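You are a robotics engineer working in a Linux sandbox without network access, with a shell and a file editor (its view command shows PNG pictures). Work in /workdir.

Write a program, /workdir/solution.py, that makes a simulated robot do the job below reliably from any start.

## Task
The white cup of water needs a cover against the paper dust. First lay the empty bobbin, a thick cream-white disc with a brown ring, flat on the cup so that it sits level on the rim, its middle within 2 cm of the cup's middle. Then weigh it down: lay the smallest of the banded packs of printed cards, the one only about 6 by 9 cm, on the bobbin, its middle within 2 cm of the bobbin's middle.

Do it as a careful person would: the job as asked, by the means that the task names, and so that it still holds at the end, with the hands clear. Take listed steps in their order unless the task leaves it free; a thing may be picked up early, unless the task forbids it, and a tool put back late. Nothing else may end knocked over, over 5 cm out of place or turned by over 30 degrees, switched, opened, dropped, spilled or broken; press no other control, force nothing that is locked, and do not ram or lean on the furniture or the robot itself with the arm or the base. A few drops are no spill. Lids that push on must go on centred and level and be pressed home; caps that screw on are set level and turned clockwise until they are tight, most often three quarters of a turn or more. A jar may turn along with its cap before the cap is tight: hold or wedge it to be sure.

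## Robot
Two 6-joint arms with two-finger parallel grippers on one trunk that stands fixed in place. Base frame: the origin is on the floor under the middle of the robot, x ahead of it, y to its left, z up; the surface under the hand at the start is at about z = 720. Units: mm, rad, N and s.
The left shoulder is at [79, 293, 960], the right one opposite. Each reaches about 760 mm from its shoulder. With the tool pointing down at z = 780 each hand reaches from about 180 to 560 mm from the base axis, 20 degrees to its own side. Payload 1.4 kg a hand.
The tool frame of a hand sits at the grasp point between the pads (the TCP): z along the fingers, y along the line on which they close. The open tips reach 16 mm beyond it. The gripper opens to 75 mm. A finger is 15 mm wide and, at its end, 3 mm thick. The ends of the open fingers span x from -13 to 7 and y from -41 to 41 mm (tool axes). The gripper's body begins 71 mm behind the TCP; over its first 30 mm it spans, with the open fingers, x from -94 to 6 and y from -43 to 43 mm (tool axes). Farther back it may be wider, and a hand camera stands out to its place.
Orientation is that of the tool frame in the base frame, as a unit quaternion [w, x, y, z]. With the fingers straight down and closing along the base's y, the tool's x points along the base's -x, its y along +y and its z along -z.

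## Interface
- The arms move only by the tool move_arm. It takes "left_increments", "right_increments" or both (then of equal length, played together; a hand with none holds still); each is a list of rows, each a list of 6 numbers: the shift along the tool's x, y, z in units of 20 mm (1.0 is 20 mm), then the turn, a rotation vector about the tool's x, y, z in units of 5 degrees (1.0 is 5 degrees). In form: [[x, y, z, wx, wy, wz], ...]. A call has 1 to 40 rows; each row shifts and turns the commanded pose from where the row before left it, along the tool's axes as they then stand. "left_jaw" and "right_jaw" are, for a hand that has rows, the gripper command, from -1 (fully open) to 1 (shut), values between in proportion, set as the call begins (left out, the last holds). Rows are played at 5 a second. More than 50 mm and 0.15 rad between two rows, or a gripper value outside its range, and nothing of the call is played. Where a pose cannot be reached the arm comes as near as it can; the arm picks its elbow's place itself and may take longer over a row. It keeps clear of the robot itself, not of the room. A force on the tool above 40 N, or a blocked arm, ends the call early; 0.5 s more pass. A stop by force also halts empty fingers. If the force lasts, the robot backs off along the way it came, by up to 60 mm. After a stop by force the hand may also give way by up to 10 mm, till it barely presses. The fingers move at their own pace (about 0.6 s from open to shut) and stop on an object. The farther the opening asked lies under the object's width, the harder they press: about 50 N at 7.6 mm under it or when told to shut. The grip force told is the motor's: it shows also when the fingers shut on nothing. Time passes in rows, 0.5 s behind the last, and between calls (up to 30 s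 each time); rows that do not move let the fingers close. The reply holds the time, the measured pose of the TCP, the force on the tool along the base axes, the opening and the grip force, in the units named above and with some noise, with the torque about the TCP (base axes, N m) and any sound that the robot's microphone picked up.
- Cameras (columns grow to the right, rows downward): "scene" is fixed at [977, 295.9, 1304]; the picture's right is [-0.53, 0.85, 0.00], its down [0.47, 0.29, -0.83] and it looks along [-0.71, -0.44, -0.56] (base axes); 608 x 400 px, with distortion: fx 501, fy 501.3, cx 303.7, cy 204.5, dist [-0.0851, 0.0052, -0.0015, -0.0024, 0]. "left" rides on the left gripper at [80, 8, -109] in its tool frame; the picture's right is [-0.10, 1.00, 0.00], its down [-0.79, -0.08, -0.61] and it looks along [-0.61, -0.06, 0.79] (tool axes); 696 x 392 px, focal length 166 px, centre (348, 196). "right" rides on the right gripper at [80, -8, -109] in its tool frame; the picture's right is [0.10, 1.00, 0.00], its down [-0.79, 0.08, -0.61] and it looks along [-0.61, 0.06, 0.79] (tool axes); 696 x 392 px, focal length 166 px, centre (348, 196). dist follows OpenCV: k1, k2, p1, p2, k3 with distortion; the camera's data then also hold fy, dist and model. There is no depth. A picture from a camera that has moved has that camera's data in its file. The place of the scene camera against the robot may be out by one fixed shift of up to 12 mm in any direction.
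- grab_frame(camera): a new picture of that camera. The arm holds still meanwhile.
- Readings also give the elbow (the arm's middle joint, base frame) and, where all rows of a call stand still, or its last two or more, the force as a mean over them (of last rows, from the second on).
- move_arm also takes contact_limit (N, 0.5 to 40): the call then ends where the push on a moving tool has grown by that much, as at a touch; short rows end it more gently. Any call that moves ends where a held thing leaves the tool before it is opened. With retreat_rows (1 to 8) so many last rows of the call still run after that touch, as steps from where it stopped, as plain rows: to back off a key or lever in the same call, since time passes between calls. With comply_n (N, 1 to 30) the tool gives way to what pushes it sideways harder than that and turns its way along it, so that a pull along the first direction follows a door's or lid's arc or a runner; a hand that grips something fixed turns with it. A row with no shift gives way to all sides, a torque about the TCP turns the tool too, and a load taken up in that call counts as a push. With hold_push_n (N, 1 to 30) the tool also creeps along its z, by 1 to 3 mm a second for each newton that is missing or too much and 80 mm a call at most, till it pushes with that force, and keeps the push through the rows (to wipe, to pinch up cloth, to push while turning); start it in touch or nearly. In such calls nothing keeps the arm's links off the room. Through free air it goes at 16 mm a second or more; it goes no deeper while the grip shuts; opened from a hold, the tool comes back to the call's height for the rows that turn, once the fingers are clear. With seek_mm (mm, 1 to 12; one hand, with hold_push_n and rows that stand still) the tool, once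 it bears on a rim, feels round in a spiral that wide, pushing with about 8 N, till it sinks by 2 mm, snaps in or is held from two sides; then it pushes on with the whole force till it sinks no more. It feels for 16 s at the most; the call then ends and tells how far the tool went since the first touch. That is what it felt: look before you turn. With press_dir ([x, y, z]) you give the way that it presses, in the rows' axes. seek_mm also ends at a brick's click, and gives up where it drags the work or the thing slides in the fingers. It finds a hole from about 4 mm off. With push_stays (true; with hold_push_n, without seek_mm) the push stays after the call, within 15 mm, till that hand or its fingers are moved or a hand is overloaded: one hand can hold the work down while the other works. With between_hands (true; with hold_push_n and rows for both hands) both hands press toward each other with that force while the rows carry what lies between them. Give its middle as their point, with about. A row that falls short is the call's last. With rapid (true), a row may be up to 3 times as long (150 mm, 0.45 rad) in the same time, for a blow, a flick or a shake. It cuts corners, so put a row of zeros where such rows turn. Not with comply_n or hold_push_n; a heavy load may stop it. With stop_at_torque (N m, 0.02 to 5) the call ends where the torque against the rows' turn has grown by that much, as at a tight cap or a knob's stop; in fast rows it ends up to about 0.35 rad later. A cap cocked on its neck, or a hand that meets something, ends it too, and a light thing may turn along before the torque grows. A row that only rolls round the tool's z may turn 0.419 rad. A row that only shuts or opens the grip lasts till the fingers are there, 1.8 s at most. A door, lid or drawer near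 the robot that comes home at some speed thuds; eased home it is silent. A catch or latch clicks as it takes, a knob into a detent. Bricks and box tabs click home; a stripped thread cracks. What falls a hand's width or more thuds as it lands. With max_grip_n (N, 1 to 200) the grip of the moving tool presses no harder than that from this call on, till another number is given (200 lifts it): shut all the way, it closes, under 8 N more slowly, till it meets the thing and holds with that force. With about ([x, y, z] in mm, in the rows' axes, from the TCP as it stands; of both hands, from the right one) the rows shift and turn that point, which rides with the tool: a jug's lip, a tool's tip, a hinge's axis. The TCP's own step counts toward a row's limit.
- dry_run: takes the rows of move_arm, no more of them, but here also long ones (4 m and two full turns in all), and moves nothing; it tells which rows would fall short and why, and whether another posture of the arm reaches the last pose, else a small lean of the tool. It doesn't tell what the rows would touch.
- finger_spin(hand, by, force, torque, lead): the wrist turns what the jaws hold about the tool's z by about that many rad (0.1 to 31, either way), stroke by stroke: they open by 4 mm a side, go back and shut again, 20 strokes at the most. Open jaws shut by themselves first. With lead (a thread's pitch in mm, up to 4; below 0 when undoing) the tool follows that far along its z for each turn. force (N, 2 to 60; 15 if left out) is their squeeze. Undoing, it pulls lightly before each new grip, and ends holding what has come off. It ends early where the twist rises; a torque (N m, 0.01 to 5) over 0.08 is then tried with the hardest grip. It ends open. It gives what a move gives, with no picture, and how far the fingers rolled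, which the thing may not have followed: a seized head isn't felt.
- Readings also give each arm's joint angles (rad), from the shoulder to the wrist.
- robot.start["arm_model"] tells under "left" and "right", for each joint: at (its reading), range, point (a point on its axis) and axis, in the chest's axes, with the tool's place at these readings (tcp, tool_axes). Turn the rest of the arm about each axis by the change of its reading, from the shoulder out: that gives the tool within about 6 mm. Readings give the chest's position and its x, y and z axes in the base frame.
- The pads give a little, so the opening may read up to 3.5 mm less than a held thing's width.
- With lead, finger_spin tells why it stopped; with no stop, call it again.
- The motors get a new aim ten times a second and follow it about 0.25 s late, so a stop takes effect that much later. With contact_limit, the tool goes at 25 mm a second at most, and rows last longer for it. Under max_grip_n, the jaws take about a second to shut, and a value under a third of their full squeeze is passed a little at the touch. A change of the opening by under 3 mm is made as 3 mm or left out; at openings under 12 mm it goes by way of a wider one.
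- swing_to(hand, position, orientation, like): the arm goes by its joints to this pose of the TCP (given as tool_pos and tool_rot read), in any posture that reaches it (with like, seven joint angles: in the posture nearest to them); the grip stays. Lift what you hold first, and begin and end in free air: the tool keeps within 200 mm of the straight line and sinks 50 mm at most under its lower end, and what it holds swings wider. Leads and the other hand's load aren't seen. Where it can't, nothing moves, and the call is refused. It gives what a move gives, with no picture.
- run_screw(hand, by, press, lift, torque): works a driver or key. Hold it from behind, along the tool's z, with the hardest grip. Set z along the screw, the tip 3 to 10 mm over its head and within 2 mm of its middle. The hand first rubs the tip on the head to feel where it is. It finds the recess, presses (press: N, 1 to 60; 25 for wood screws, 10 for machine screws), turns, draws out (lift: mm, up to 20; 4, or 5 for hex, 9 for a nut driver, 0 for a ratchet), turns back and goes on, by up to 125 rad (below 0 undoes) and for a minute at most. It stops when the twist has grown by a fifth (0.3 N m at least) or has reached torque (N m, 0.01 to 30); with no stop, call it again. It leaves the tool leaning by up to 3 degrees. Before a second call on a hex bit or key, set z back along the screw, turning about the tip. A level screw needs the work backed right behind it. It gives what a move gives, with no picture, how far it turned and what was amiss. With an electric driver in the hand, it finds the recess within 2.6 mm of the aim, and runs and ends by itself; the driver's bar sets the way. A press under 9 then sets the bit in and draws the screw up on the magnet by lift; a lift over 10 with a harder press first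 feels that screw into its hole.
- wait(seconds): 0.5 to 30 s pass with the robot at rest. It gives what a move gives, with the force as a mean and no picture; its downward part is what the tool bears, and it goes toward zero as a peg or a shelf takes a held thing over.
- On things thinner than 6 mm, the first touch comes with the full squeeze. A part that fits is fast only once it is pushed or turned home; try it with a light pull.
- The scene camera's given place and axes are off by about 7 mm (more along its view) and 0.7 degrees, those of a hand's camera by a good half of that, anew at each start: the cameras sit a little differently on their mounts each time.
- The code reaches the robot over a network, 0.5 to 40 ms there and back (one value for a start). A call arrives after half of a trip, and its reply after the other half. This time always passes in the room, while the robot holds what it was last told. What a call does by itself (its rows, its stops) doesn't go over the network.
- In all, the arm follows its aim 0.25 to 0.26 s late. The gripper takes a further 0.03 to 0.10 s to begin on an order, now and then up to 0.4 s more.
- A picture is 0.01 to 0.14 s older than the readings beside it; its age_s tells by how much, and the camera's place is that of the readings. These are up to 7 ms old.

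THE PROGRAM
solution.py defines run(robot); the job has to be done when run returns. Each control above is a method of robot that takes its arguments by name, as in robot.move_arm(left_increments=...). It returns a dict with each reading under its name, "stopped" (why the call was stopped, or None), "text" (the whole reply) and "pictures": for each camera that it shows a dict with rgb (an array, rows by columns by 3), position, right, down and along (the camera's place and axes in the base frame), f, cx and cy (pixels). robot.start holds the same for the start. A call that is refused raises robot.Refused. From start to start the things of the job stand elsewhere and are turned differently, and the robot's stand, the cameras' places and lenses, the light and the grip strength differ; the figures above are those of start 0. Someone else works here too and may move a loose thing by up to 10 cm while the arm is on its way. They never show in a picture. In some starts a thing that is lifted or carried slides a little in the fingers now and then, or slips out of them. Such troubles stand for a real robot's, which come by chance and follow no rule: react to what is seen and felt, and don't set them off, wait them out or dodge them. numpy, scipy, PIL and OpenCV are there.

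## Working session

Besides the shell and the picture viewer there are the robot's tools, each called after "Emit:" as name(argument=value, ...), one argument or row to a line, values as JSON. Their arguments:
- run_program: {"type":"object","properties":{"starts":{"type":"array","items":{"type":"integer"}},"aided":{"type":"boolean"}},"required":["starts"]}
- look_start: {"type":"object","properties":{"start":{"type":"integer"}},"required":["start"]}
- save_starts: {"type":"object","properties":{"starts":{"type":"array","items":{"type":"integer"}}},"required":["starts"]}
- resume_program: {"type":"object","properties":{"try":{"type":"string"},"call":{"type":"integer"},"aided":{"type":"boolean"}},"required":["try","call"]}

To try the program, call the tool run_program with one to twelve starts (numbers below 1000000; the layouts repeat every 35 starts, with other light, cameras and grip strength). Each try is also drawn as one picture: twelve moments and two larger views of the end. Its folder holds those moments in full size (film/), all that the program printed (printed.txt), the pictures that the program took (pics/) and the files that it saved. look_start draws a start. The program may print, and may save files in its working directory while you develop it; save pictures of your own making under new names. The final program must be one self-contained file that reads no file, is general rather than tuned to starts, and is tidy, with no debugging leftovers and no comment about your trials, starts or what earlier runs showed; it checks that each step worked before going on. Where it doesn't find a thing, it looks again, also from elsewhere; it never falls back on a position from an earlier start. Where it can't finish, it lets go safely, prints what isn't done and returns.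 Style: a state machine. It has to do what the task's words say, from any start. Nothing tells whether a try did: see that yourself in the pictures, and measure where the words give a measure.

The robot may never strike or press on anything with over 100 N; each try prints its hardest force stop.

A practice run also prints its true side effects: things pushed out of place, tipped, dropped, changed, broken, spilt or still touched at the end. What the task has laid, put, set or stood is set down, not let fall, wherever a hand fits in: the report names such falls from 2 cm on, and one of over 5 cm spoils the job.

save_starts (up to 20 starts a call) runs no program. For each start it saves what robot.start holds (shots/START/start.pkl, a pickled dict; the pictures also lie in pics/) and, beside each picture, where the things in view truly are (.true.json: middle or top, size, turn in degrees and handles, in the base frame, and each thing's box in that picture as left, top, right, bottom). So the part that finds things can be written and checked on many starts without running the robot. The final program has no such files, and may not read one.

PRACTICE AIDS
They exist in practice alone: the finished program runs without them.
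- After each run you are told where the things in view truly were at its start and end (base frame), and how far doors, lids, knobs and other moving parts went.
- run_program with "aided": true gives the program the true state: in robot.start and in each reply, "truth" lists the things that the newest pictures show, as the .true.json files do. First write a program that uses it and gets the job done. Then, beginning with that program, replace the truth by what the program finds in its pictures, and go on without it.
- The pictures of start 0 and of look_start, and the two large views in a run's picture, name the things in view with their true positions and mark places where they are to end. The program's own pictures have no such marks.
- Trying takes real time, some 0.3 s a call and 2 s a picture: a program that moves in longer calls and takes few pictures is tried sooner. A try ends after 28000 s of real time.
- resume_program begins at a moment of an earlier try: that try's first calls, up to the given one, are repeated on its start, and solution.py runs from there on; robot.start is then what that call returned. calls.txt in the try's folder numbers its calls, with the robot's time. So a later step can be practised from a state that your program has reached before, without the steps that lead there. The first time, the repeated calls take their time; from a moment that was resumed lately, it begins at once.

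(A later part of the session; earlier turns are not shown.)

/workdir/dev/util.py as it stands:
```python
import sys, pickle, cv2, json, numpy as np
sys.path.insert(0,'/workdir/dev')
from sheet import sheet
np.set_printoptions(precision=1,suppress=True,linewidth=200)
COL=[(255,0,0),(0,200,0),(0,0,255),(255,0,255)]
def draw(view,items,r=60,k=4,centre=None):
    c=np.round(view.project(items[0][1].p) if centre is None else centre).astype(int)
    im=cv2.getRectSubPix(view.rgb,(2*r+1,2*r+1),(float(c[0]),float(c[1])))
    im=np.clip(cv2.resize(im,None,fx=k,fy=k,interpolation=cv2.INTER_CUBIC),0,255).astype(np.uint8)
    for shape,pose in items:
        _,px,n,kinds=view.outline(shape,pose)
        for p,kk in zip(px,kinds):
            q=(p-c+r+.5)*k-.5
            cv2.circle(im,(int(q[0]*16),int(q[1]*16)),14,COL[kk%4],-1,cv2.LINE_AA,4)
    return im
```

```bash
cd /workdir && cat src/c_job.py; cat build.sh; cat dev/foot.py
```

```text
# ---------------------------------------------------------------- the job

PILE = (CUP, BOBBIN, PACK)    # from the bottom up
FOUND, LIKELY = 0.56, 0.4     # match qualities in a search of the whole picture
CENTRED, LEVEL = 12.0, np.radians(5.0)
MOST_SETBACKS = 20
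# Where the hands look from (x, y to their own side, z, heading to their own side); at the first they rest.
LOOKOUTS = ((320.0, 450.0, 1000.0, 0.4), (370.0, 170.0, 950.0, -0.4), (500.0, 250.0, 940.0, -0.3))


def below(shape):
    return PILE[PILE.index(shape) - 1]


def piled_height(shape):
    """The height of the shape's middle in the finished pile."""
    return TABLE + sum(2 * lower.half for lower in PILE[:PILE.index(shape)]) + shape.half


def lookout(arm, x, y, z, heading):
    side = np.sign(arm.base[1])
    return Pose([x, side * y, z], leaning(side * heading, 0.45))


class Job:
    """The state machine: each state is a method that returns the next one."""

    def __init__(self, robot):
        self.robot = robot
        self.arms = [Arm(robot, "right"), Arm(robot, "left")]
        self.things = {}         # where each shape was last seen
        self.piled = set()       # shapes last seen up on the pile
        self.lifted = set()      # shapes that a hand has taken
        self.laid = set()        # shapes that were laid on the pile and passed the check
        self.resting = set()     # arms that stand at their rest
        self.setbacks = 0
        self.thorough = False    # whether the next survey looks from everywhere
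        self.shape = None        # what is being moved
        self.grip = None
        self.in_hand = None      # its pose in the tool frame
        self.origin = None       # where it was taken
        self.spot = None         # where it is to be put down, with the heading; None for the pile

    def run(self):
        state = self.survey
        while state is not None:
            try:
                state = state()
            except (Setback, self.robot.Refused) as trouble:
                self.note_setback(trouble)
                state = self.recover
            if self.setbacks > MOST_SETBACKS + 2:
                break
            if self.setbacks >= MOST_SETBACKS and state is not None:
                state = self.finish
        missing = [f"the {shape.name} on the {below(shape).name}" for shape in PILE[1:] if shape not in self.laid]
        print("Not done: " + " and ".join(missing) if missing else "Done.")

    def note_setback(self, trouble):
        print(f"Setback: {trouble}.")
        self.setbacks += 1

    # ------------------------------------------------------------ states

    def survey(self):
        """Finds what the next step needs, and decides which thing to move."""
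        thorough, self.thorough = self.thorough, False
        matches = {}
        for view, sway in self.outlooks():
            for shape in PILE:
                if thorough or shape not in matches or matches[shape].quality < FOUND:
                    matches[shape] = best([self.search_levels(view, shape, sway)] + [matches.get(shape, NO_MATCH)])
            if not thorough and self.take_stock(matches, FOUND):
                break
        else:
            if not self.take_stock(matches, LIKELY):
                raise Setback("not every thing was found")
        self.laid &= self.piled
        if self.laid == {BOBBIN, PACK}:
            return self.finish
        self.shape = PACK if BOBBIN in self.laid or PACK in self.piled else BOBBIN
        return self.plan

    def plan(self):
        """Chooses the arm and the grip. What can't go onto the pile in one go is first put on a free spot."""
        self.spot = None
        if self.shape is BOBBIN or BOBBIN in self.laid:
            self.grip = choose_grip(self.arms, self.load, self.goal, self.others)
            if self.grip is not None:
                return self.approach
        self.grip, self.spot = self.choose_relay()
        return self.approach

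    def approach(self):
        """Brings the hand over the thing and finds it with the hand's own camera."""
        arm = self.arm
        for other in self.arms:
            if other is not arm:
                self.rest(other)
        self.resting.discard(arm)
        arm.travel(self.grip.tool(self.shape, self.load.pose.p, OVERLOOK))
        self.thorough = True
        shift = self.find_again(arm.view(), self.shape, 35.0)
        self.thorough = False
        if length(shift) > 45:
            return self.plan
        for thing in self.others:
            thing.pose = thing.pose.moved(shift)
        if self.spot is not None:
            self.spot = self.spot.moved(shift)
        self.grip = choose_grip([arm], self.load, self.goal, self.others) or self.grip
        return self.reach_in

    def reach_in(self):
        """Brings the fingers around the thing, and looks at it anew at every station on the way."""
        arm, shape, grip, load = self.arm, self.shape, self.grip, self.load
        for number, station in enumerate(shape.way_in):
            if shape is PACK:
                grip.heading = along_pack(load.pose, grip.heading)
            tool = grip.tool(shape, load.pose.p, station)
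            if number == 0:
                arm.go(tool)
            else:
                arm.follow(tool, step=15.0 if station[1] > 20 else 8.0)
            pose = arm.sight(arm.view(), shape, load.pose, 12.0 if number == 0 else 6.0, TRACKED)
            if pose is None:
                raise Setback(f"the {shape.name} is no longer where it was")
            load.pose = pose
        tool = grip.tool(shape, load.pose.p)
        if length(tool.p - arm.tool.p) > 3.5:
            arm.follow(tool)
        if length(tool.p - arm.tool.p) > 7:
            raise Setback(f"the fingers are not around the {shape.name}")
        return self.grasp

    def grasp(self):
        arm, shape = self.arm, self.shape
        self.in_hand = arm.tool.inverse() @ self.load.pose
        self.in_hand.p[1] = 0.0
        self.origin = Pose(self.load.pose.p, turn(UP * self.grip.heading))
        self.lifted.add(shape)
        self.laid.discard(shape)
        arm.set_jaws(True, max_grip_n=shape.squeeze)
        self.check_hold()
        return self.lift

    def lift(self):
        arm = self.arm
        arm.follow(arm.tool.moved(UP * 25), step=13.0)
        self.check_hold()
        self.look_at_load(arm.view())
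        return self.carry

    def carry(self):
        """Carries the thing to a place beside and above its support, or above its spot on the table."""
        arm = self.arm
        if self.spot is None:
            side = np.sign(arm.bearing(arm.tool.p) - arm.bearing(self.goal)) or 1.0
            standoff = self.laying(STANDOFF, side * ASIDE)
            height = standoff.p[2]
        else:
            standoff = self.laying(STANDOFF)
            height = standoff.p[2] + max(other.top[2] for other in self.others) - (self.goal[2] - self.shape.half)
        height = max(height, arm.tool.p[2])
        for tool in (Pose(np.r_[arm.tool.p[:2], height], arm.tool.R), Pose(np.r_[standoff.p[:2], height], standoff.R),
                     standoff):
            if length(tool.p - arm.tool.p) > 12:
                arm.go(tool, step=20.0)
                self.check_hold()
        return self.aim if self.spot is None else self.lay

    def aim(self):
        """Finds the support with the hand's camera and brings the thing just over its middle."""
        arm, support = self.arm, self.things[below(self.shape)]
        view = arm.view()
        self.look_at_load(view)
        if length(self.find_again(view, support.shape, 35.0) * FLAT) > 35:
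            return self.carry
        if arm.slack(arm.command_for(self.laying())) < -8:
            raise Setback(f"the {support.shape.name} is out of reach with this grip")
        if arm.tool.p[2] < self.laying(POISED).p[2]:
            arm.follow(Pose(np.r_[arm.tool.p[:2], self.laying(POISED + 5).p[2]], arm.tool.R), step=15.0)
        arm.follow(self.laying(POISED), step=25.0)
        for height in (POISED, 10.0):
            while arm.tool.p[2] > self.laying(height + 3).p[2]:
                arm.sink(self.laying(), height)
            self.check_hold()
            view = arm.view()
            self.look_at_load(view)
            pose = arm.sight(view, support.shape, support.pose, 4.0, TRACKED)
            if pose is None:
                self.note_setback(f"the {support.shape.name} is no longer where it was")
                arm.follow(arm.tool.moved(UP * 20), step=10.0)
                return self.carry
            support.pose = pose
        return self.lay

    def lay(self):
        """Sets the thing down by touch, lets go and draws the hand back."""
        arm = self.arm
        arm.touch_down(self.laying(), doubt=7.0 if self.spot is None else 25.0)
        self.check_hold()
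        self.load.pose = arm.tool @ self.in_hand
        self.let_go()
        return self.inspect if self.spot is None else self.survey

    def inspect(self):
        """Checks with the hand's camera that each layer of the pile lies level and centred on the next."""
        arm = self.arm
        view = arm.view()
        upper = None
        for shape in PILE[PILE.index(self.shape)::-1]:
            thing = self.things[shape]
            match = match_near(view, shape, thing.pose, 6.0, 0.04 if upper is None else 0.012)
            if match.quality >= SEEN:
                thing.pose = match.pose
            elif upper is None:
                raise Setback(f"the {shape.name} does not lie where it was laid")
            if upper is not None:
                offset = length((upper.pose.p - thing.pose.p) * FLAT)
                if offset > CENTRED or length(upper.pose.levelling) > LEVEL:
                    self.laid.discard(upper.shape)
                    raise Setback(f"the {upper.shape.name} lies askew, {offset:.0f} mm off the {shape.name}'s middle")
            view.screens.append((shape.hull, thing.pose))
            upper = thing
        self.laid.add(self.shape)
        arm.rise()
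        return self.survey

    def recover(self):
        """After a setback, a thing still in the hand is put back where it was taken; then all is looked at anew."""
        if self.grip is None:
            return self.survey
        arm = self.arm
        arm.pause(1.5)
        if arm.holding:
            self.spot = self.origin
            arm.follow(arm.tool.moved(UP * 20), step=10.0)
            return self.carry
        if arm.tool.p[2] < TRAVEL_HEIGHT - 50:
            self.let_go()
        elif arm.shut:
            arm.set_jaws(False)
        arm.rise()
        return self.survey

    def finish(self):
        """Sets down whatever is still in a hand and takes both hands out of the way."""
        for arm in self.arms:
            if arm.holding:
                arm.touch_down(arm.tool.moved(-100 * UP), doubt=100.0)
                self.let_go()
            self.rest(arm)
        return None

    # ------------------------------------------------------------ the thing being moved

    @property
    def arm(self):
        return self.grip.arm

    @property
    def load(self):
        return self.things[self.shape]

    @property
    def others(self):
        return [thing for shape, thing in self.things.items() if shape is not self.shape]

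    @property
    def goal(self):
        """Where the middle of the thing is to lie."""
        return self.things[below(self.shape)].top + UP * self.shape.half if self.spot is None else self.spot.p

    def laying(self, above=0.0, aside=0.0):
        """The tool's pose that holds the thing level above its goal, swung aside about the arm's base."""
        arm = self.arm
        heading = arm.bearing(self.goal) if self.spot is None else heading_of(self.spot.R[:, 0])
        hand = Pose(np.zeros(3), leaning(heading, self.grip.tilt))
        level = hand.moved(np.zeros(3), (hand @ self.in_hand).levelling)
        if self.spot is None or -level.R[2, 2] > np.cos(TILTS[-1]):
            hand = level
        outward = self.goal + UP * above - hand.apply(self.in_hand.p) - arm.base
        return Pose(arm.base, turn(UP * aside / length(outward * FLAT))) @ Pose(outward, hand.R)

    def check_hold(self):
        if abs(self.arm.opening - self.shape.width) > 8 and not (self.spot is not None and self.arm.holding):
            raise Setback(f"the {self.shape.name} is not in the fingers")

    def look_at_load(self, view):
        """Measures how the thing sits in the fingers, and marks it as a screen in the view."""
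        tool = self.arm.tool
        match = match_near(view, self.shape, tool @ self.in_hand, 14.0, 0.12)
        if match.quality < TRACKED:
            raise Setback(f"the {self.shape.name} has shifted in the fingers")
        self.in_hand = tool.inverse() @ match.pose
        view.screens.append((self.shape.hull, match.pose))

    def let_go(self):
        arm = self.arm
        if arm.shut:
            arm.set_jaws(False)
        back = -unit(arm.tool.R[:, 2] * FLAT)
        arm.play(arm.command.moved(back * 18 + UP * 25), step=8.0)
        arm.play(arm.command.moved(back * 32 + UP * 30), step=15.0)

    # ------------------------------------------------------------ looking

    def rest(self, arm):
        if arm not in self.resting:
            arm.travel(lookout(arm, *LOOKOUTS[0]))
            self.resting.add(arm)

    def scene(self):
        picture = self.robot.grab_frame(camera="scene")["pictures"]["scene"]
        return View(picture, camera_pose(picture))

    def outlooks(self):
        """Views of the table with the doubt about their lean: as the arms stand, then from elsewhere."""
        yield self.scene(), 0.015
        for arm in self.arms:
            self.rest(arm)
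        yield self.scene(), 0.015
        for arm in self.arms:
            self.resting.discard(arm)
            for place in LOOKOUTS[1:]:
                arm.travel(lookout(arm, *place))
                yield arm.view(), arm.sway
            self.rest(arm)

    def search_levels(self, view, shape, sway):
        """The best match of a shape on the table or, once it has been lifted, on the pile."""
        heights = [TABLE + shape.half] + [piled_height(shape)] * (shape in self.lifted)
        return best([NO_MATCH] + [Match(view.at_height(match.pose, z), match.quality)
                                  for z in heights for match in search(view, shape, z, sway)])

    def take_stock(self, matches, least):
        """Notes the good matches, and what must lie beneath them. Tells whether the next step has all it needs."""
        self.things, self.piled = {}, set()
        for shape in reversed(PILE):
            if shape not in self.things and matches[shape].quality >= least:
                self.things[shape] = Thing(shape, matches[shape].pose)
            if shape in self.things and self.things[shape].pose.p[2] > TABLE + shape.half + 1:
                self.piled.add(shape)
                support = below(shape)
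                self.things[support] = Thing(support, Pose(np.r_[self.things[shape].pose.p[:2], piled_height(support)]))
        return BOBBIN in self.things and CUP in self.things and (PACK in self.things or BOBBIN not in self.piled)

    def find_again(self, view, shape, doubt):
        """Finds a thing in the hand's view, else anywhere at its height. Returns how far its place changed."""
        thing = self.things[shape]
        pose = self.arm.sight(view, shape, thing.pose, doubt)
        if pose is None:
            match = best([NO_MATCH] + search(view, shape, thing.pose.p[2], self.arm.sway))
            if match.quality < FOUND:
                scene = self.scene()
                z = piled_height(shape) if shape in self.piled else TABLE + shape.half
                match = best([NO_MATCH] + search(scene, shape, z, 0.015))
                if match.quality < FOUND or length((match.pose.p - thing.pose.p) * FLAT) < 50:
                    raise Setback(f"the {shape.name} is not to be seen from the hand")
            pose = match.pose.moved(np.zeros(3), match.pose.levelling)
        shift, thing.pose = pose.p - thing.pose.p, pose
        return shift

    def choose_relay(self):
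        """A grip and a free spot on the table from which the thing can go on to the pile."""
        view, load, goal = self.scene(), self.load, self.goal
        options = []
        for distance, sector in itertools.product((110.0, 180.0), range(12)):
            middle = np.r_[load.pose.p[:2], TABLE + self.shape.half] + direction(sector * np.pi / 6) * distance
            if not bare(view, middle) or any(length((middle - other.pose.p) * FLAT) < 150 for other in self.others):
                continue
            grip = choose_grip(self.arms, load, middle, self.others)
            if grip is not None:
                spot = Pose(middle, turn(UP * grip.arm.bearing(middle)))
                onward = choose_grip(self.arms, Thing(self.shape, spot), goal, self.others)
                if onward is not None and clearance(grip.tool(self.shape, middle, heading=heading_of(spot.R[:, 0])),
                                                    self.others) > 15:
                    options.append((grip.cost + onward.cost, grip, spot))
        if not options:
            raise Setback(f"the {self.shape.name} cannot be brought to the {below(self.shape).name}")
        return min(options, key=lambda option: option[0])[1:]


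def run(robot):
    Job(robot).run()
#!/bin/sh
cd /workdir
cat src/a_vision.py src/b_arm.py src/c_job.py > solution.py
[ "$1" = dev ] && cat dev/foot.py >> solution.py
[ -n "$2" ] && cat "$2" >> solution.py
python3 -c "import ast;ast.parse(open('solution.py').read())" && wc -l solution.py


# ======================= development logging only =======================
_job = run


def run(robot):
    import pickle, traceback, time
    np.set_printoptions(precision=1, suppress=True, linewidth=200)
    log = []; G = globals(); st = dict(grab=-1, truth={}, calls=0)

    def say(*a):
        log.append(("note", {}, (" ".join(str(x) for x in a),)))

    def strip(o):
        o = dict(o)
        if o.get("pictures"):
            o["pictures"] = {k: {a: b for a, b in v.items() if a != "rgb"} for k, v in o["pictures"].items()}
        return o

    class Spy:
        Refused = robot.Refused
        start = robot.start

        def __getattr__(self, name):
            def call(**kw):
                out = getattr(robot, name)(**kw)
                st["calls"] += 1
                log.append((name, kw, strip(out)))
                if name == "grab_frame":
                    st["grab"] += 1; st["cam"] = kw["camera"]
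                    st["truth"] = {t["name"][:5]: t for t in out.get("truth", [])}
                    say("  -- picture", st["grab"], kw["camera"], "call", st["calls"], *[
                        "%s%s t%s" % (k[0].upper(), np.array(t["centre"]).astype(int), t["tilt"]) for k, t in st["truth"].items() if k in ("empty", "wetti", "small")])
                return out
            return call

    _near, _search = match_near, search

    def near(view, shape, guess, doubt, sway):
        m = _near(view, shape, guess, doubt, sway)
        name = getattr(shape, "name", "fingers")
        if name != "fingers":
            say("     fit %s q%.2f" % (name, m.quality), m.pose.p, "d", m.pose.p - guess.p, "lean", np.degrees(m.pose.levelling)[:2], "doubt", doubt)
        log.append(("fit", {}, dict(grab=st["grab"], name=name, cam=(view.pose.p, view.pose.R), pose=(m.pose.p, m.pose.R), guess=(guess.p, guess.R),
                                    doubt=doubt, sway=sway, q=m.quality, truth=st["truth"], screens=[(s, p.p, p.R) for s, p in view.screens])))
        return m

    def srch(view, shape, z, sway):
        r = _search(view, shape, z, sway); b = best([NO_MATCH] + r)
        say("     search %s z%.0f q%.2f" % (shape.name, z, b.quality), b.pose.p)
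        return r
    G["match_near"], G["search"] = near, srch

    def wrap(cls, name, before=None, after=None):
        f = getattr(cls, name)

        def g(self, *a, **k):
            if before: before(self, *a, **k)
            try:
                r = f(self, *a, **k)
            except Setback as e:
                raise
            if after: after(self, *a, **k)
            return r
        g.__name__ = name
        setattr(cls, name, g)

    def gripinfo(j):
        g = j.grip
        say("   grip", j.shape.name, g.arm.side, "h%.0f t%.1f o%.0f cost %.1f" % (np.degrees(g.heading), np.degrees(g.tilt), g.overhang, g.cost),
            "spot", None if j.spot is None else j.spot.p, "twist", np.degrees(turn_of(g.arm.twist)), "mount q%.2f" % g.arm.mount_quality)
    for n in "survey plan approach reach_in grasp lift carry aim lay inspect recover finish put_back".split():
        if hasattr(Job, n):
            wrap(Job, n, (lambda n: lambda j: say("#", n, "call", st["calls"]))(n), gripinfo if n in ("plan", "approach") else None)
    wrap(Job, "note_setback", lambda j, t: say("!! noted", t))
    wrap(Job, "look_at_load", None, lambda j, v: say("     in hand", j.in_hand.p, "pitch %.1f" % np.degrees(np.arctan2(-j.in_hand.R[0, 2], -j.in_hand.R[2, 2])), "open", j.arm.opening, j.arm.reply[j.arm.side + "_finger_force"]))
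    wrap(Arm, "follow", lambda a, *x, **k: st.update(c0=st["calls"]),
         lambda a, goal, **k: say("   follow", st["calls"] - st["c0"], "miss", goal.p - a.tool.p, "lag", a.tool.p - a.command.p, "slack %.0f" % a.slack(a.command)))
    wrap(Arm, "touch_down", lambda a, rest, **k: st.update(rest=rest.p, tr=[]),
         lambda a, rest, **k: (say("   lower (gap,lag,fz)", *st["tr"]), say("   lower miss", rest.p - a.tool.p, "slack %.0f" % a.slack(a.command))))
    wrap(Arm, "nudge", None, lambda a, *x, **k: "rest" in st and st["tr"].append("%.1f/%.1f/%.0f" % (a.tool.p[2] - st["rest"][2], a.tool.p[2] - a.command.p[2], a.reply[a.side + "_force"][2])))
    log.append(("start", {}, strip(robot.start)))
    t0 = time.process_time()
    try:
        _job(Spy())
    except Exception:
        traceback.print_exc()
        raise
    finally:
        say("cpu %.0f" % (time.process_time() - t0))
        pickle.dump(log, open("log.pkl", "wb"))
```

```bash
cd /workdir && cat dev/raw.py dev/notes.py; python3 dev/notes.py runs/009_start30 | cut -c1-190 | sed -n 40,120p
```

```text
import sys
from util import *
from notes import loadlog
from scipy.spatial.transform import Rotation as R
d=sys.argv[1]; a,b=int(sys.argv[2]),int(sys.argv[3]); c=0
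for n,kw,o in loadlog(d):
    if n in('note','fit','start'): continue
    c+=1
    if a<=c<=b:
        if n!='move_arm': print(c,n,kw); continue
        s='left' if 'left_increments' in kw else 'right'; rows=np.array(kw[s+'_increments']); q=o[s+'_tool_rot']; M=R.from_quat(q[1:]+q[:1]).as_matrix()
        print(c,s[0],'t%.1f'%o['t'],len(rows),'rows shift',M@rows[:,:3].sum(0)*20,'->',np.array(o[s+'_tool_pos']),'tilt %.1f'%np.degrees(np.arccos(-M[2,2])),'F',o[s+'_force'],'q',np.degrees(o[s+'_joint angles'])[[0,1,3,4,5,6]],'open',o[s+'_opening'],o['stopped'] or '',[ (k,o[k]) for k in o if 'reach' in k or 'sound' in k or 'hear' in k or 'micro' in k] or '')
import sys, pickle, types
sys.path.insert(0,'/workdir/dev')
class U(pickle.Unpickler):
    def find_class(s,m,n):
        if n=='Pose':
            from vis import Pose; return Pose
        return super().find_class(m,n)
def loadlog(d): return U(open(d+'/log.pkl','rb')).load()
if __name__=='__main__':
  for d in sys.argv[1:]:
    print('==',d)
    for n,kw,o in loadlog(d):
        if n=='note' and len(o)==1: print(o[0])
     fit bobbin q0.50 [515.7 -80.6 735.1] d [-1.4 -2.   1.5] lean [-0.1 -0.2] doubt 6.0
   follow 2 miss [-0.3 -0.6 -1.1] lag [0.  0.9 3.8] slack 183
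  -- picture 9 right call 35 E[519 -80 733] t0 W[ 678 -147  758] t0 S[649  98 735] t0
     fit bobbin q0.53 [517.6 -80.3 734.4] d [ 1.8  0.3 -0.8] lean [ 0.  -0.1] doubt 6.0
   follow 3 miss [-0.2 -0.3  0.3] lag [1.  1.1 3.9] slack 164
  -- picture 10 right call 39 E[519 -80 733] t0 W[ 678 -147  758] t0 S[649  98 735] t0
     fit bobbin q0.48 [518.4 -80.9 734.5] d [ 0.8 -0.6  0.1] lean [-0.  0.] doubt 6.0
# grasp call 39
# lift call 40
   follow 2 miss [1.4 0.7 1.9] lag [-3.4 -0.7 -9. ] slack 164
  -- picture 11 right call 43 E[517 -80 756] t1 W[ 678 -147  758] t0 S[649  98 735] t0
     fit bobbin q0.43 [521.2 -77.8 756.3] d [ 5.   2.7 -1.6] lean [ 1.  -2.1] doubt 14.0
     in hand [3.2 0.3 9.1] pitch 46.7 open 69.0 20.0
# carry call 43
# aim call 45
  -- picture 12 right call 46 E[640 -52 848] t2 W[ 678 -147  758] t0 S[649  98 735] t0
     fit bobbin q0.44 [647.9 -51.3 849.1] d [0.9 1.5 0.4] lean [-1.   1.6] doubt 14.0
     in hand [1.9 1.3 9.8] pitch 45.4 open 69.0 22.3
     fit cup q0.79 [ 675.2 -151.4  760.8] d [-2.9 -4.5  2.9] lean [ 0.  -0.1] doubt 35.0
   follow 5 miss [ 0.2  0.1 -1.9] lag [-1.1  2.   1.8] slack 39
  -- picture 13 right call 52 E[ 666 -151  835] t0 W[ 678 -147  758] t0 S[649  98 735] t0
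     fit bobbin q0.46 [ 668.1 -154.7  836.8] d [-7.  -3.1  1.6] lean [0.9 0.2] doubt 14.0
     in hand [ 6.2 -0.2  3.4] pitch 44.9 open 69.0 22.5
     fit cup q0.63 [ 676.5 -151.9  760.9] d [ 1.1 -0.5  0.1] lean [-0.1 -0.3] doubt 4.0
  -- picture 14 right call 56 E[ 672 -150  821] t1 W[ 678 -147  758] t0 S[649  98 735] t0
     fit bobbin q0.46 [ 673.8 -153.3  822.7] d [-0.2 -0.  -0.1] lean [-0.1 -0.4] doubt 14.0
     in hand [ 6.3 -0.1  3.3] pitch 45.2 open 69.0 22.3
     fit cup q0.60 [ 676.2 -152.   760.8] d [-0.8 -0.1 -0.1] lean [0.1 0. ] doubt 4.0
# lay call 56
   lower (gap,lag,fz) 6.6/2.2/2 5.8/3.9/1 4.2/4.8/2 1.0/4.1/0 2.0/7.6/1 -0.3/7.8/1 -0.7/9.9/2 -0.3/5.3/0
   lower miss [-3.9 -0.3  0.3] slack 33
# inspect call 67
  -- picture 15 right call 68 E[ 679 -149  808] t0 W[ 678 -147  758] t0 S[649  98 735] t0
     fit bobbin q0.57 [ 684.8 -151.3  809.7] d [ 4.7  0.2 -1.2] lean [ 0.1 -0.6] doubt 6.0
     fit cup q0.48 [ 682.2 -149.6  761.8] d [6.  2.2 0.9] lean [-0.2 -0.1] doubt 6.0
# survey call 69
  -- picture 16 scene call 70 E[ 679 -149  808] t0 W[ 678 -147  758] t0 S[649  98 735] t0
     search cup z758 q0.34 [ 683.  -156.9  760.4]
     search bobbin z733 q0.25 [ 627.5 -209.5  739.7]
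     search bobbin z808 q0.80 [ 679.5 -159.7  805. ]
     search pack z735 q0.73 [651.7  89.6 735.2]
# plan call 70
   grip pack right h42 t55.5 o24 cost 23.9 spot None twist [ 2.5 -0.5 -2.4] mount q0.87
# approach call 70
  -- picture 17 right call 73 E[ 679 -149  808] t0 W[ 678 -147  758] t0 S[649  98 735] t0
     fit pack q0.84 [651.1  98.7 738.1] d [-0.5  9.1  3.1] lean [-0.6  0.6] doubt 35.0
   grip pack right h41 t55.5 o24 cost 23.5 spot None twist [ 2.6  0.4 -2.5] mount q0.87
# reach_in call 73
  -- picture 18 right call 75 E[ 679 -149  808] t0 W[ 678 -147  758] t0 S[649  98 735] t0
     fit pack q0.75 [649.5  98.4 738. ] d [0.  1.5 1.1] lean [ 0.1 -0. ] doubt 12.0
   follow 3 miss [-0.2  0.1 -0.4] lag [ 1.1 -1.7  5.4] slack 33
  -- picture 19 right call 79 E[ 679 -149  808] t0 W[ 678 -147  758] t0 S[649  98 735] t0
     fit pack q0.67 [649.1  98.5 738.4] d [-0.5  0.   0.3] lean [-0.1 -0.2] doubt 6.0
   follow 5 miss [-0.3 -0.3  0.5] lag [ 1.3 -0.9  5.3] slack 23
  -- picture 20 right call 85 E[ 679 -149  808] t0 W[ 678 -147  758] t0 S[649  98 735] t0
     fit pack q0.63 [649.7  99.  739.1] d [0.4 0.6 0.7] lean [-0. -0.] doubt 6.0
# grasp call 85
# lift call 86
!! noted the hand is blocked
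# recover call 89
   follow 3 miss [2.5 0.7 2. ] lag [ -7.1  -5.9 -22. ] slack 24
# carry call 93
# lay call 96
   lower (gap,lag,fz) 30.3/0.3/1 20.2/-4.8/1 16.0/-6.5/1 15.4/-4.6/2 14.8/-2.7/1 13.5/-1.5/1 14.3/-5.7/-1
   lower miss [ -0.2  -0.5 -14.3] slack 22
# survey call 106
  -- picture 21 scene call 107 E[ 679 -149  808] t0 W[ 678 -147  758] t0 S[647  98 735] t0
     search cup z758 q0.38 [ 683.4 -155.2  756.6]
     search bobbin z733 q0.24 [ 626.9 -210.1  739. ]
     search bobbin z808 q0.82 [ 678.8 -160.4  804.3]
     search pack z735 q0.72 [650.4  90.  735.7]
     search pack z836 q0.32 [715.8 114.8 825.8]
# plan call 107
   grip pack right h42 t55.5 o24 cost 23.0 spot None twist [ 2.7  0.2 -2.6] mount q0.87
# approach call 107
  -- picture 22 right call 111 E[ 679 -149  808] t0 W[ 678 -147  758] t0 S[647  98 735] t0
     fit pack q0.83 [649.8  93.8 737. ] d [-0.1  3.9  2. ] lean [0.1 0.1] doubt 35.0
   grip pack right h41 t55.5 o24 cost 23.1 spot None twist [ 2.6  0.3 -2.5] mount q0.87
# reach_in call 111
  -- picture 23 right call 113 E[ 679 -149  808] t0 W[ 678 -147  758] t0 S[647  98 735] t0
     fit pack q0.77 [647.4  98.1 738.3] d [-2.   4.1  1.4] lean [ 0.2 -0.2] doubt 12.0
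```

```bash
cd /workdir && python3 dev/raw.py runs/009_start30 80 106 | cut -c1-220; python3 dev/notes.py runs/009_start30 | grep -E "^#|!!|lower" | cut -c1-150 | sed -n 14,60p
```

```text
80 r t78.6 1 rows shift [ 1.1  1.1 -6.8] -> [622.5  74.2 775.7] tilt 55.7 F [-7.2, -4.8, 2.4] q [31.2 72.  53.5 -0.5 79.  -3.5] open 75.1  
81 r t79.3 1 rows shift [ 1.5  1.7 -5.6] -> [625.4  76.1 771.6] tilt 56.1 F [-7.1, -5.4, 1.8] q [31.2 73.5 51.6 -0.5 79.  -3.5] open 75.1  
82 r t80.0 1 rows shift [-0.3  0.8 -8.3] -> [623.9  77.1 762.3] tilt 55.7 F [-7.7, -4.3, 1.3] q [31.3 74.6 51.3 -0.9 79.1 -3.4] open 75.1  
83 r t80.8 1 rows shift [ 2.3  0.9 -5.8] -> [626.2  78.7 757.6] tilt 56.0 F [-6.7, -4.8, 1.9] q [31.4 76.1 49.6 -1.  79.1 -3.4] open 75.1  
84 r t81.5 1 rows shift [ 1.1  0.4 -8. ] -> [627.6  79.4 749.1] tilt 55.9 F [-9.0, -6.7, 3.4] q [31.3 77.8 48.1 -1.1 79.1 -3.4] open 75.1  
85 grab_frame {'camera': 'right'}
86 r t83.5 5 rows shift [0. 0. 0.] -> [628.2  80.4 750.3] tilt 56.4 F [1.1, -0.2, 1.6] q [31.3 77.8 48.1 -1.6 79.1 -2.9] open 59.5  
87 r t84.5 2 rows shift [-0.  -0.1 12.5] -> [627.1  79.9 751.4] tilt 56.2 F [9.4, 5.1, -4.1] q [31.3 77.2 49.  -1.8 79.1 -2.9] open 59.5  
88 r t85.6 3 rows shift [ 2.1  1.  23.8] -> [620.4  74.8 756.1] tilt 53.4 F [1.0, 0.4, -3.3] q [31.3 75.7 49.   2.7 79.1 -2.9] open 59.5  
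89 r t86.7 3 rows shift [ -7.7  -6.3 -23.8] -> [620.   74.5 754.8] tilt 53.4 F [1.5, 0.2, -0.6] q [31.3 75.7 49.1  2.6 79.2 -2.9] open 59.5  
90 wait {'seconds': 1.5}
91 r t89.4 1 rows shift [ 0.  0. 10.] -> [620.1  74.5 755.4] tilt 53.4 F [4.0, 2.4, -2.6] q [31.3 75.6 49.1  2.7 79.2 -3. ] open 59.5  
92 r t90.3 2 rows shift [ 0.3  0.6 19.3] -> [615.5  69.8 765.4] tilt 51.4 F [6.0, 4.6, -5.3] q [31.1 73.7 49.5  6.4 79.1 -2.9] open 59.5  
93 r t91.2 2 rows shift [4.6 5.1 9.1] -> [617.3  74.  772.7] tilt 52.0 F [-5.2, -4.0, -0.7] q [31.4 73.6 48.4  6.8 79.2 -2.9] open 59.5  
94 r t92.7 5 rows shift [-1.1 -2.5 88.7] -> [612.3  69.7 861.4] tilt 49.5 F [-5.7, -3.7, -3.3] q [31.3 66.9 39.6 24.9 79.2 -2.8] open 59.5  
95 r t93.5 1 rows shift [10.2  5.5  0.4] -> [624.3  76.2 868. ] tilt 53.7 F [10.2, 5.3, -1.0] q [31.2 66.8 41.  19.3 79.2 -3.1] open 59.5  
96 r t95.0 5 rows shift [ -2.   -1.2 -98.8] -> [624.2  77.  782.8] tilt 54.5 F [-1.7, -1.5, 1.0] q [31.3 73.  48.7  4.5 79.2 -3. ] open 59.5  
97 r t95.7 1 rows shift [ 1.7  1.2 -5. ] -> [627.   78.6 779.4] tilt 55.7 F [0.7, 0.5, 1.0] q [31.3 73.7 49.   2.4 79.1 -3. ] open 59.5  
98 r t96.4 1 rows shift [ 0.1  0.4 -5. ] -> [625.6  77.5 769.3] tilt 55.0 F [-7.1, -4.7, 1.3] q [31.2 74.7 49.   2.  79.  -3. ] open 59.5  
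99 r t97.1 1 rows shift [ 0.9  1.  -2.5] -> [626.4  77.9 765.1] tilt 55.0 F [-9.2, -5.4, 1.0] q [31.3 75.6 48.1  2.  79.1 -3. ] open 59.5  
100 r t97.8 1 rows shift [ 0.5  0.8 -2.5] -> [627.9  79.8 764.5] tilt 55.4 F [-8.7, -5.0, 1.5] q [31.3 76.3 47.1  2.  79.1 -3. ] open 59.5  
101 r t98.5 1 rows shift [-0.2 -0.2 -2.5] -> [627.4  80.2 763.9] tilt 55.4 F [-6.1, -3.3, 1.3] q [31.4 76.4 47.1  1.9 79.1 -3. ] open 59.5  
102 r t99.3 1 rows shift [ 0.  -0.4 -2.5] -> [627.6  79.9 762.6] tilt 55.4 F [-3.5, -2.0, 0.8] q [31.3 76.5 47.1  1.8 79.1 -3. ] open 59.5  
103 r t100.0 1 rows shift [0.1 0.1 5. ] -> [627.7  80.  763.4] tilt 55.4 F [-2.0, -1.5, -0.7] q [31.4 76.4 47.1  1.8 79.1 -3. ] open 59.5  
104 r t101.7 5 rows shift [0. 0. 0.] -> [627.8  80.1 763.5] tilt 55.6 F [-2.5, -1.9, -0.2] q [31.3 76.5 47.1  1.7 78.8 -3. ] open 74.5  
105 r t103.0 4 rows shift [-13.  -11.8  25.3] -> [615.8  71.  784.9] tilt 55.9 F [7.0, 5.0, -2.7] q [31.1 68.7 58.2 -2.  78.5 -3. ] open 74.5  
106 r t104.1 3 rows shift [-23.5 -21.2  30.4] -> [592.2  50.9 815.4] tilt 56.1 F [6.8, 4.8, -2.5] q [30.5 57.4 73.7 -6.4 78.1 -3.3] open 74.5  
# aim call 45
# lay call 56
   lower (gap,lag,fz) 6.6/2.2/2 5.8/3.9/1 4.2/4.8/2 1.0/4.1/0 2.0/7.6/1 -0.3/7.8/1 -0.7/9.9/2 -0.3/5.3/0
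   lower miss [-3.9 -0.3  0.3] slack 33
# inspect call 67
# survey call 69
# plan call 70
# approach call 70
# reach_in call 73
# grasp call 85
# lift call 86
!! noted the hand is blocked
# recover call 89
# carry call 93
# lay call 96
   lower (gap,lag,fz) 30.3/0.3/1 20.2/-4.8/1 16.0/-6.5/1 15.4/-4.6/2 14.8/-2.7/1 13.5/-1.5/1 14.3/-5.7/-1
   lower miss [ -0.2  -0.5 -14.3] slack 22
# survey call 106
# plan call 107
# approach call 107
# reach_in call 111
# grasp call 123
# lift call 124
!! noted the hand is blocked
# recover call 128
!! noted the hand is blocked
# recover call 132
!! noted the hand is blocked
# recover call 136
!! noted the hand is blocked
# recover call 140
# carry call 144
# lay call 147
   lower (gap,lag,fz) 28.7/-1.3/2 21.0/-5.3/1 17.8/-6.0/1 15.8/-5.5/1 12.0/-6.8/1 14.6/-1.7/1 12.7/-1.1/0 9.3/-2.0/0 8.4/-0.4/0 5.2/-1.1/1 3.7/-0.1/1 
   lower miss [-1.9 -1.6 -1.1] slack 27
# survey call 166
# plan call 167
# approach call 167
# reach_in call 171
# grasp call 183
# lift call 184
!! noted the hand is blocked
# recover call 188
!! noted the hand is blocked
# recover call 192
!! noted the hand is blocked
# recover call 197
```

```bash
cd /workdir && ls runs/009_start30 runs/009_start30/film; cat runs/009_start30/printed.txt | tail -8
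```

```text
runs/009_start30:
calls.txt
film
film.png
log.pkl
pics
printed.txt
solution.py

runs/009_start30/film:
00_0s.png
01_29s.png
02_53s.png
03_84s.png
04_117s.png
05_164s.png
06_197s.png
07_271s.png
08_362s.png
09_444s.png
10_493s.png
11_546s.png
Setback: the hand is blocked.
Setback: the pack has shifted in the fingers.
Setback: the hand is blocked.
Setback: the hand is blocked.
Setback: the hand is blocked.
Setback: the pack has shifted in the fingers.
Setback: the hand is blocked.
Not done: the pack on the bobbin
```

```bash
cd /workdir && python3 dev/notes.py runs/009_start3 | grep -E "^#|!!|lower|in hand|grip" | cut -c1-170
```

```text
# survey call 0
# plan call 1
   grip bobbin right h72 t39.0 o0 cost 2.3 spot None twist [0. 0. 0.] mount q0.50
# approach call 1
   grip bobbin right h71 t40.5 o0 cost 2.9 spot None twist [-0.9 -2.1  0.7] mount q0.82
# reach_in call 6
# grasp call 24
# lift call 25
     in hand [ 5.9 -0.5  5.4] pitch 39.6 open 65.6 21.3
# carry call 28
# aim call 30
     in hand [ 3.9 -0.4 10.7] pitch 37.8 open 64.8 21.1
     in hand [ 3.6  0.3 10.6] pitch 37.2 open 64.8 21.9
     in hand [ 3.6  0.3 10.9] pitch 37.4 open 64.8 21.9
# lay call 39
   lower (gap,lag,fz) 10.4/3.2/1 7.3/3.5/1 6.8/5.5/2 6.2/7.4/1 3.4/7.1/2 1.3/7.5/1 -0.4/8.3/2 -1.6/9.6/1 -1.7/12.0/1 -1.5/14.7/5 -1.2/10.0/2
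   lower miss [-3.2 -0.2  1.2] slack 37
# inspect call 53
# survey call 55
# plan call 56
   grip pack right h41 t37.5 o4 cost 0.8 spot None twist [-2.   0.1  1.6] mount q0.85
# approach call 56
   grip pack right h43 t36.0 o4 cost 0.8 spot None twist [-1.8  0.2  1.4] mount q0.85
# reach_in call 59
# grasp call 71
# lift call 72
!! noted the pack has shifted in the fingers
# recover call 76
# carry call 79
# lay call 82
   lower (gap,lag,fz) 32.0/2.0/0 28.6/3.6/3 25.0/3.6/1 24.7/5.8/2 24.4/8.0/3 24.7/10.8/3 25.1/6.2/1
   lower miss [ -4.   -3.1 -25.1] slack 141
# survey call 92
# plan call 96
   grip pack right h42 t37.5 o4 cost 0.8 spot None twist [-1.6 -0.1  1.3] mount q0.92
# approach call 96
   grip pack right h44 t36.0 o4 cost 0.8 spot None twist [-1.6  0.   1.3] mount q0.92
# reach_in call 99
# grasp call 111
# lift call 112
     in hand [16.   1.5 18.4] pitch 23.8 open 59.2 47.7
# carry call 116
!! noted stopped in row 4 (right hand): the held thing left the tool; the commanded pose is now the measured one
# recover call 117
# survey call 122
# plan call 123
   grip pack right h44 t37.5 o4 cost 0.9 spot None twist [-1.7  0.1  1.4] mount q0.92
# approach call 123
   grip pack right h45 t37.5 o4 cost 0.9 spot None twist [-1.7 -0.1  1.3] mount q0.92
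# reach_in call 126
# grasp call 138
# lift call 139
!! noted the pack has shifted in the fingers
# recover call 143
# carry call 146
# lay call 149
   lower (gap,lag,fz) 32.4/2.4/-1 26.3/1.3/2 22.6/0.1/0 19.4/-0.6/2 20.7/3.2/2 20.7/5.7/5 21.2/1.2/0
   lower miss [ -3.   -2.1 -21.2] slack 143
# survey call 159
# plan call 163
   grip pack right h45 t37.5 o4 cost 0.9 spot None twist [-1.6 -0.1  1.3] mount q0.92
# approach call 163
   grip pack right h47 t37.5 o4 cost 0.9 spot None twist [-1.6 -0.   1.3] mount q0.92
# reach_in call 166
# grasp call 178
# lift call 179
     in hand [2.5 0.1 6.6] pitch 37.9 open 59.6 49.9
# carry call 183
!! noted stopped in row 4 (right hand): the held thing left the tool; the commanded pose is now the measured one
# recover call 184
# survey call 189
# plan call 190
   grip pack right h47 t37.5 o4 cost 0.9 spot None twist [-1.5  0.1  1.3] mount q0.92
# approach call 190
   grip pack right h48 t37.5 o4 cost 0.9 spot None twist [-1.5  0.   1.2] mount q0.92
# reach_in call 193
# grasp call 206
# lift call 207
     in hand [ 2.1 -0.   6.7] pitch 37.7 open 59.6 50.5
# carry call 211
# aim call 213
     in hand [ 3.1 -0.1  8.7] pitch 36.1 open 59.6 49.8
     in hand [3.3 0.  8.8] pitch 36.4 open 59.6 50.7
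     in hand [3.3 0.1 8.8] pitch 36.4 open 59.6 50.0
# lay call 222
   lower (gap,lag,fz) 1.4/-10.2/-0 1.3/-7.8/0 1.4/-5.2/1 1.2/-2.9/2 1.2/-7.9/-2
   lower miss [-0.1  2.6 -1.2] slack 29
# inspect call 230
# survey call 232
# finish call 244
```

```bash
cd /workdir && python3 dev/notes.py runs/009_start3 | grep -A8 -E "^# grasp" | cut -c1-170 | grep -E "picture|fit|grasp|follow"; python3 dev/raw.py runs/009_start3 70 78 | cut -c1-200;  python3 dev/raw.py runs/009_start3 110 118 | cut -c1-200; python3 dev/raw.py runs/009_start3 178 185 | cut -c1-200
```

```text
# grasp call 24
   follow 2 miss [-0.8  0.2  0.7] lag [-2.1 -1.8 -2.8] slack 342
  -- picture 7 right call 28 E[ 294 -183  757] t0 W[ 666 -229  758] t0 S[530 680 820] t0
     fit bobbin q0.57 [ 297.3 -181.2  755. ] d [ 0.2 -0.8 -0.1] lean [-0.3 -0.7] doubt 14.0
  -- picture 8 right call 31 E[ 646 -145  845] t1 W[ 666 -229  758] t0 S[530 680 820] t0
# grasp call 71
   follow 3 miss [0.9 0.1 0.3] lag [ -7.5  -5.4 -13.3] slack 135
  -- picture 17 right call 76 E[ 659 -231  808] t0 W[ 666 -229  758] t0 S[530 680 820] t0
     fit pack q0.28 [488.6 -30.3 736.3] d [ -0.7   2.1 -25.6] lean [-9.3  5.3] doubt 14.0
   follow 2 miss [-0.2 -0.2  0.2] lag [ -7.2  -5.  -14.6] slack 133
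# grasp call 111
   follow 3 miss [2.3 1.6 0.5] lag [-8.6 -4.7 -9.3] slack 128
  -- picture 24 right call 116 E[ 659 -231  808] t0 W[ 666 -229  758] t0 S[530 680 820] t0
     fit pack q0.34 [486.5 -33.2 743.6] d [ -5.6  -3.1 -17.9] lean [-11.5   4.5] doubt 14.0
# grasp call 138
   follow 3 miss [1.7 1.3 0.9] lag [ -8.3  -6.6 -11.3] slack 137
  -- picture 30 right call 143 E[ 659 -231  808] t0 W[ 666 -229  758] t0 S[530 680 820] t0
     fit pack q0.24 [486.8 -37.4 743.3] d [ -2.5  -5.1 -18.5] lean [-8.3  4.2] doubt 14.0
   follow 2 miss [-1.2 -0.7 -1.3] lag [ -7.1  -5.6 -13.5] slack 134
# grasp call 178
   follow 3 miss [-0.5  0.1 -0.8] lag [ -7.4  -6.9 -13.6] slack 137
  -- picture 37 right call 183 E[ 659 -231  808] t0 W[ 666 -229  758] t0 S[530 680 820] t0
     fit pack q0.63 [489.1 -31.7 762.3] d [-1.  -0.9 -0.8] lean [ 0.7 -1. ] doubt 14.0
# grasp call 206
   follow 3 miss [ 1.1  0.7 -0.3] lag [ -8.5  -6.5 -13.8] slack 138
  -- picture 43 right call 211 E[ 659 -231  808] t0 W[ 666 -229  758] t0 S[530 680 820] t0
     fit pack q0.64 [485.4 -32.6 761.9] d [-0.3 -0.4 -0.3] lean [ 0.5 -0.8] doubt 14.0
  -- picture 44 right call 214 E[ 659 -231  808] t0 W[ 666 -229  758] t0 S[530 680 820] t0
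70 r t68.9 1 rows shift [ 0.8  0.3 -6.8] -> [486.2 -36.4 741.3] tilt 36.0 F [-3.2, -2.0, 1.6] q [ 31.   47.6 100.4  -3.8  84.8 -11.2] open 74.8  
71 grab_frame {'camera': 'right'}
72 r t70.9 5 rows shift [0. 0. 0.] -> [486.7 -35.6 741.8] tilt 36.1 F [-1.2, -1.4, 1.2] q [ 31.   47.7 100.2  -3.7  84.8 -11.2] open 59.2  
73 r t71.8 2 rows shift [ 0.   0.  12.5] -> [486.2 -36.  742.4] tilt 35.9 F [-0.1, -0.5, -2.7] q [ 31.   47.6 100.1  -3.3  84.7 -11.2] open 59.2  
74 r t73.0 3 rows shift [ 1.1  0.8 24.4] -> [481.5 -39.2 762.6] tilt 34.5 F [0.9, 0.0, -3.1] q [ 31.   44.2  99.9   1.7  84.7 -11.2] open 59.2  
75 r t73.7 1 rows shift [5.2 3.6 4.1] -> [485.8 -35.7 766.5] tilt 35.4 F [0.2, -1.3, -1.8] q [ 31.1  44.2  99.2   1.6  84.8 -11.1] open 60.4  
76 grab_frame {'camera': 'right'}
77 wait {'seconds': 1.5}
78 r t76.7 1 rows shift [ 0.3  0.2 10. ] -> [485.9 -35.5 775.4] tilt 35.4 F [0.4, -0.4, -3.7] q [ 31.1  43.   99.    2.8  84.8 -11.1] open 58.8  
110 r t116.8 1 rows shift [ 1.3  0.4 -6.8] -> [490.3 -31.9 743.1] tilt 36.0 F [-4.0, -2.0, 1.3] q [ 30.9  48.4  98.2  -2.1  83.8 -12. ] open 74.8  
111 grab_frame {'camera': 'right'}
112 r t118.8 5 rows shift [0. 0. 0.] -> [491.8 -31.1 743.4] tilt 36.2 F [-3.6, -3.0, 1.2] q [ 30.9  48.5  97.9  -2.2  83.8 -12. ] open 59.6  
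113 r t119.7 2 rows shift [ 0.   0.  12.5] -> [490.7 -31.4 744.6] tilt 36.0 F [-0.2, 0.0, -2.5] q [ 30.9  48.3  97.9  -1.7  83.8 -12. ] open 59.6  
114 r t120.9 3 rows shift [ 1.5  0.5 23.8] -> [487.1 -34.2 765.2] tilt 34.9 F [-0.4, -1.0, -3.1] q [ 30.9  45.   97.7   2.9  83.7 -12.1] open 59.2  
115 r t121.6 1 rows shift [4.7 3.1 3.1] -> [489.5 -32.7 767.9] tilt 35.2 F [-1.2, -1.1, -2.8] q [ 30.9  45.   97.1   3.2  83.8 -12.1] open 59.2  
116 grab_frame {'camera': 'right'}
117 r t123.6 6 rows shift [ -7.   -3.7 117.5] -> [490.5 -33.6 844.1] tilt 35.4 F [-1.0, -0.1, 0.1] q [ 30.7  36.2  92.6  16.3  83.6 -12.2] open 0.0 stopped in row 4 (right hand): the held thing left t
118 wait {'seconds': 1.5}
178 grab_frame {'camera': 'right'}
179 r t195.7 5 rows shift [0. 0. 0.] -> [487.3 -33.1 743.3] tilt 37.7 F [-1.1, -1.4, 2.4] q [ 30.4  47.4 101.2  -5.5  81.5 -14.7] open 59.6  
180 r t196.6 2 rows shift [ 0.   0.  12.5] -> [486.1 -33.6 744.2] tilt 37.5 F [2.2, 0.3, -3.3] q [ 30.4  47.2 101.2  -5.   81.5 -14.7] open 59.6  
181 r t197.8 3 rows shift [ 1.9  0.9 24. ] -> [479.9 -36.6 761.8] tilt 35.8 F [-1.2, -1.7, -3.8] q [ 30.5  44.1 100.9   0.2  81.4 -14.7] open 59.6  
182 r t198.7 2 rows shift [7.5 3.6 6.3] -> [487.8 -33.2 769.1] tilt 36.8 F [3.7, 1.7, -4.1] q [ 30.4  44.   99.4   0.6  81.4 -14.7] open 59.6  
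183 grab_frame {'camera': 'right'}
184 r t200.3 5 rows shift [-4.7 -5.3 95.6] -> [487.9 -33.5 848.1] tilt 36.4 F [1.1, -0.2, -2.4] q [ 30.4  34.9  94.3  15.2  81.5 -14.8] open 0.0 stopped in row 4 (right hand): the held thing left the 
185 wait {'seconds': 1.5}
```

```bash
cd /workdir && RAW=1 python3 dev/show.py runs/009_start3 3 16 17 24 30 37 43; cat runs/009_start3/printed.txt; grep -n "" runs/009_start3/calls.txt | sed -n '72,76p;117p;184p'
```

```text
Setback: the pack has shifted in the fingers.
Setback: stopped in row 4 (right hand): the held thing left the tool; the commanded pose is now the measured one.
Setback: the pack has shifted in the fingers.
Setback: stopped in row 4 (right hand): the held thing left the tool; the commanded pose is now the measured one.
Done.
72:72 70.9 s move_arm
73:73 71.8 s move_arm
74:74 73.0 s move_arm
75:75 73.7 s move_arm
76:76 73.7 s grab_frame
117:117 123.6 s move_arm
184:184 200.3 s move_arm
```

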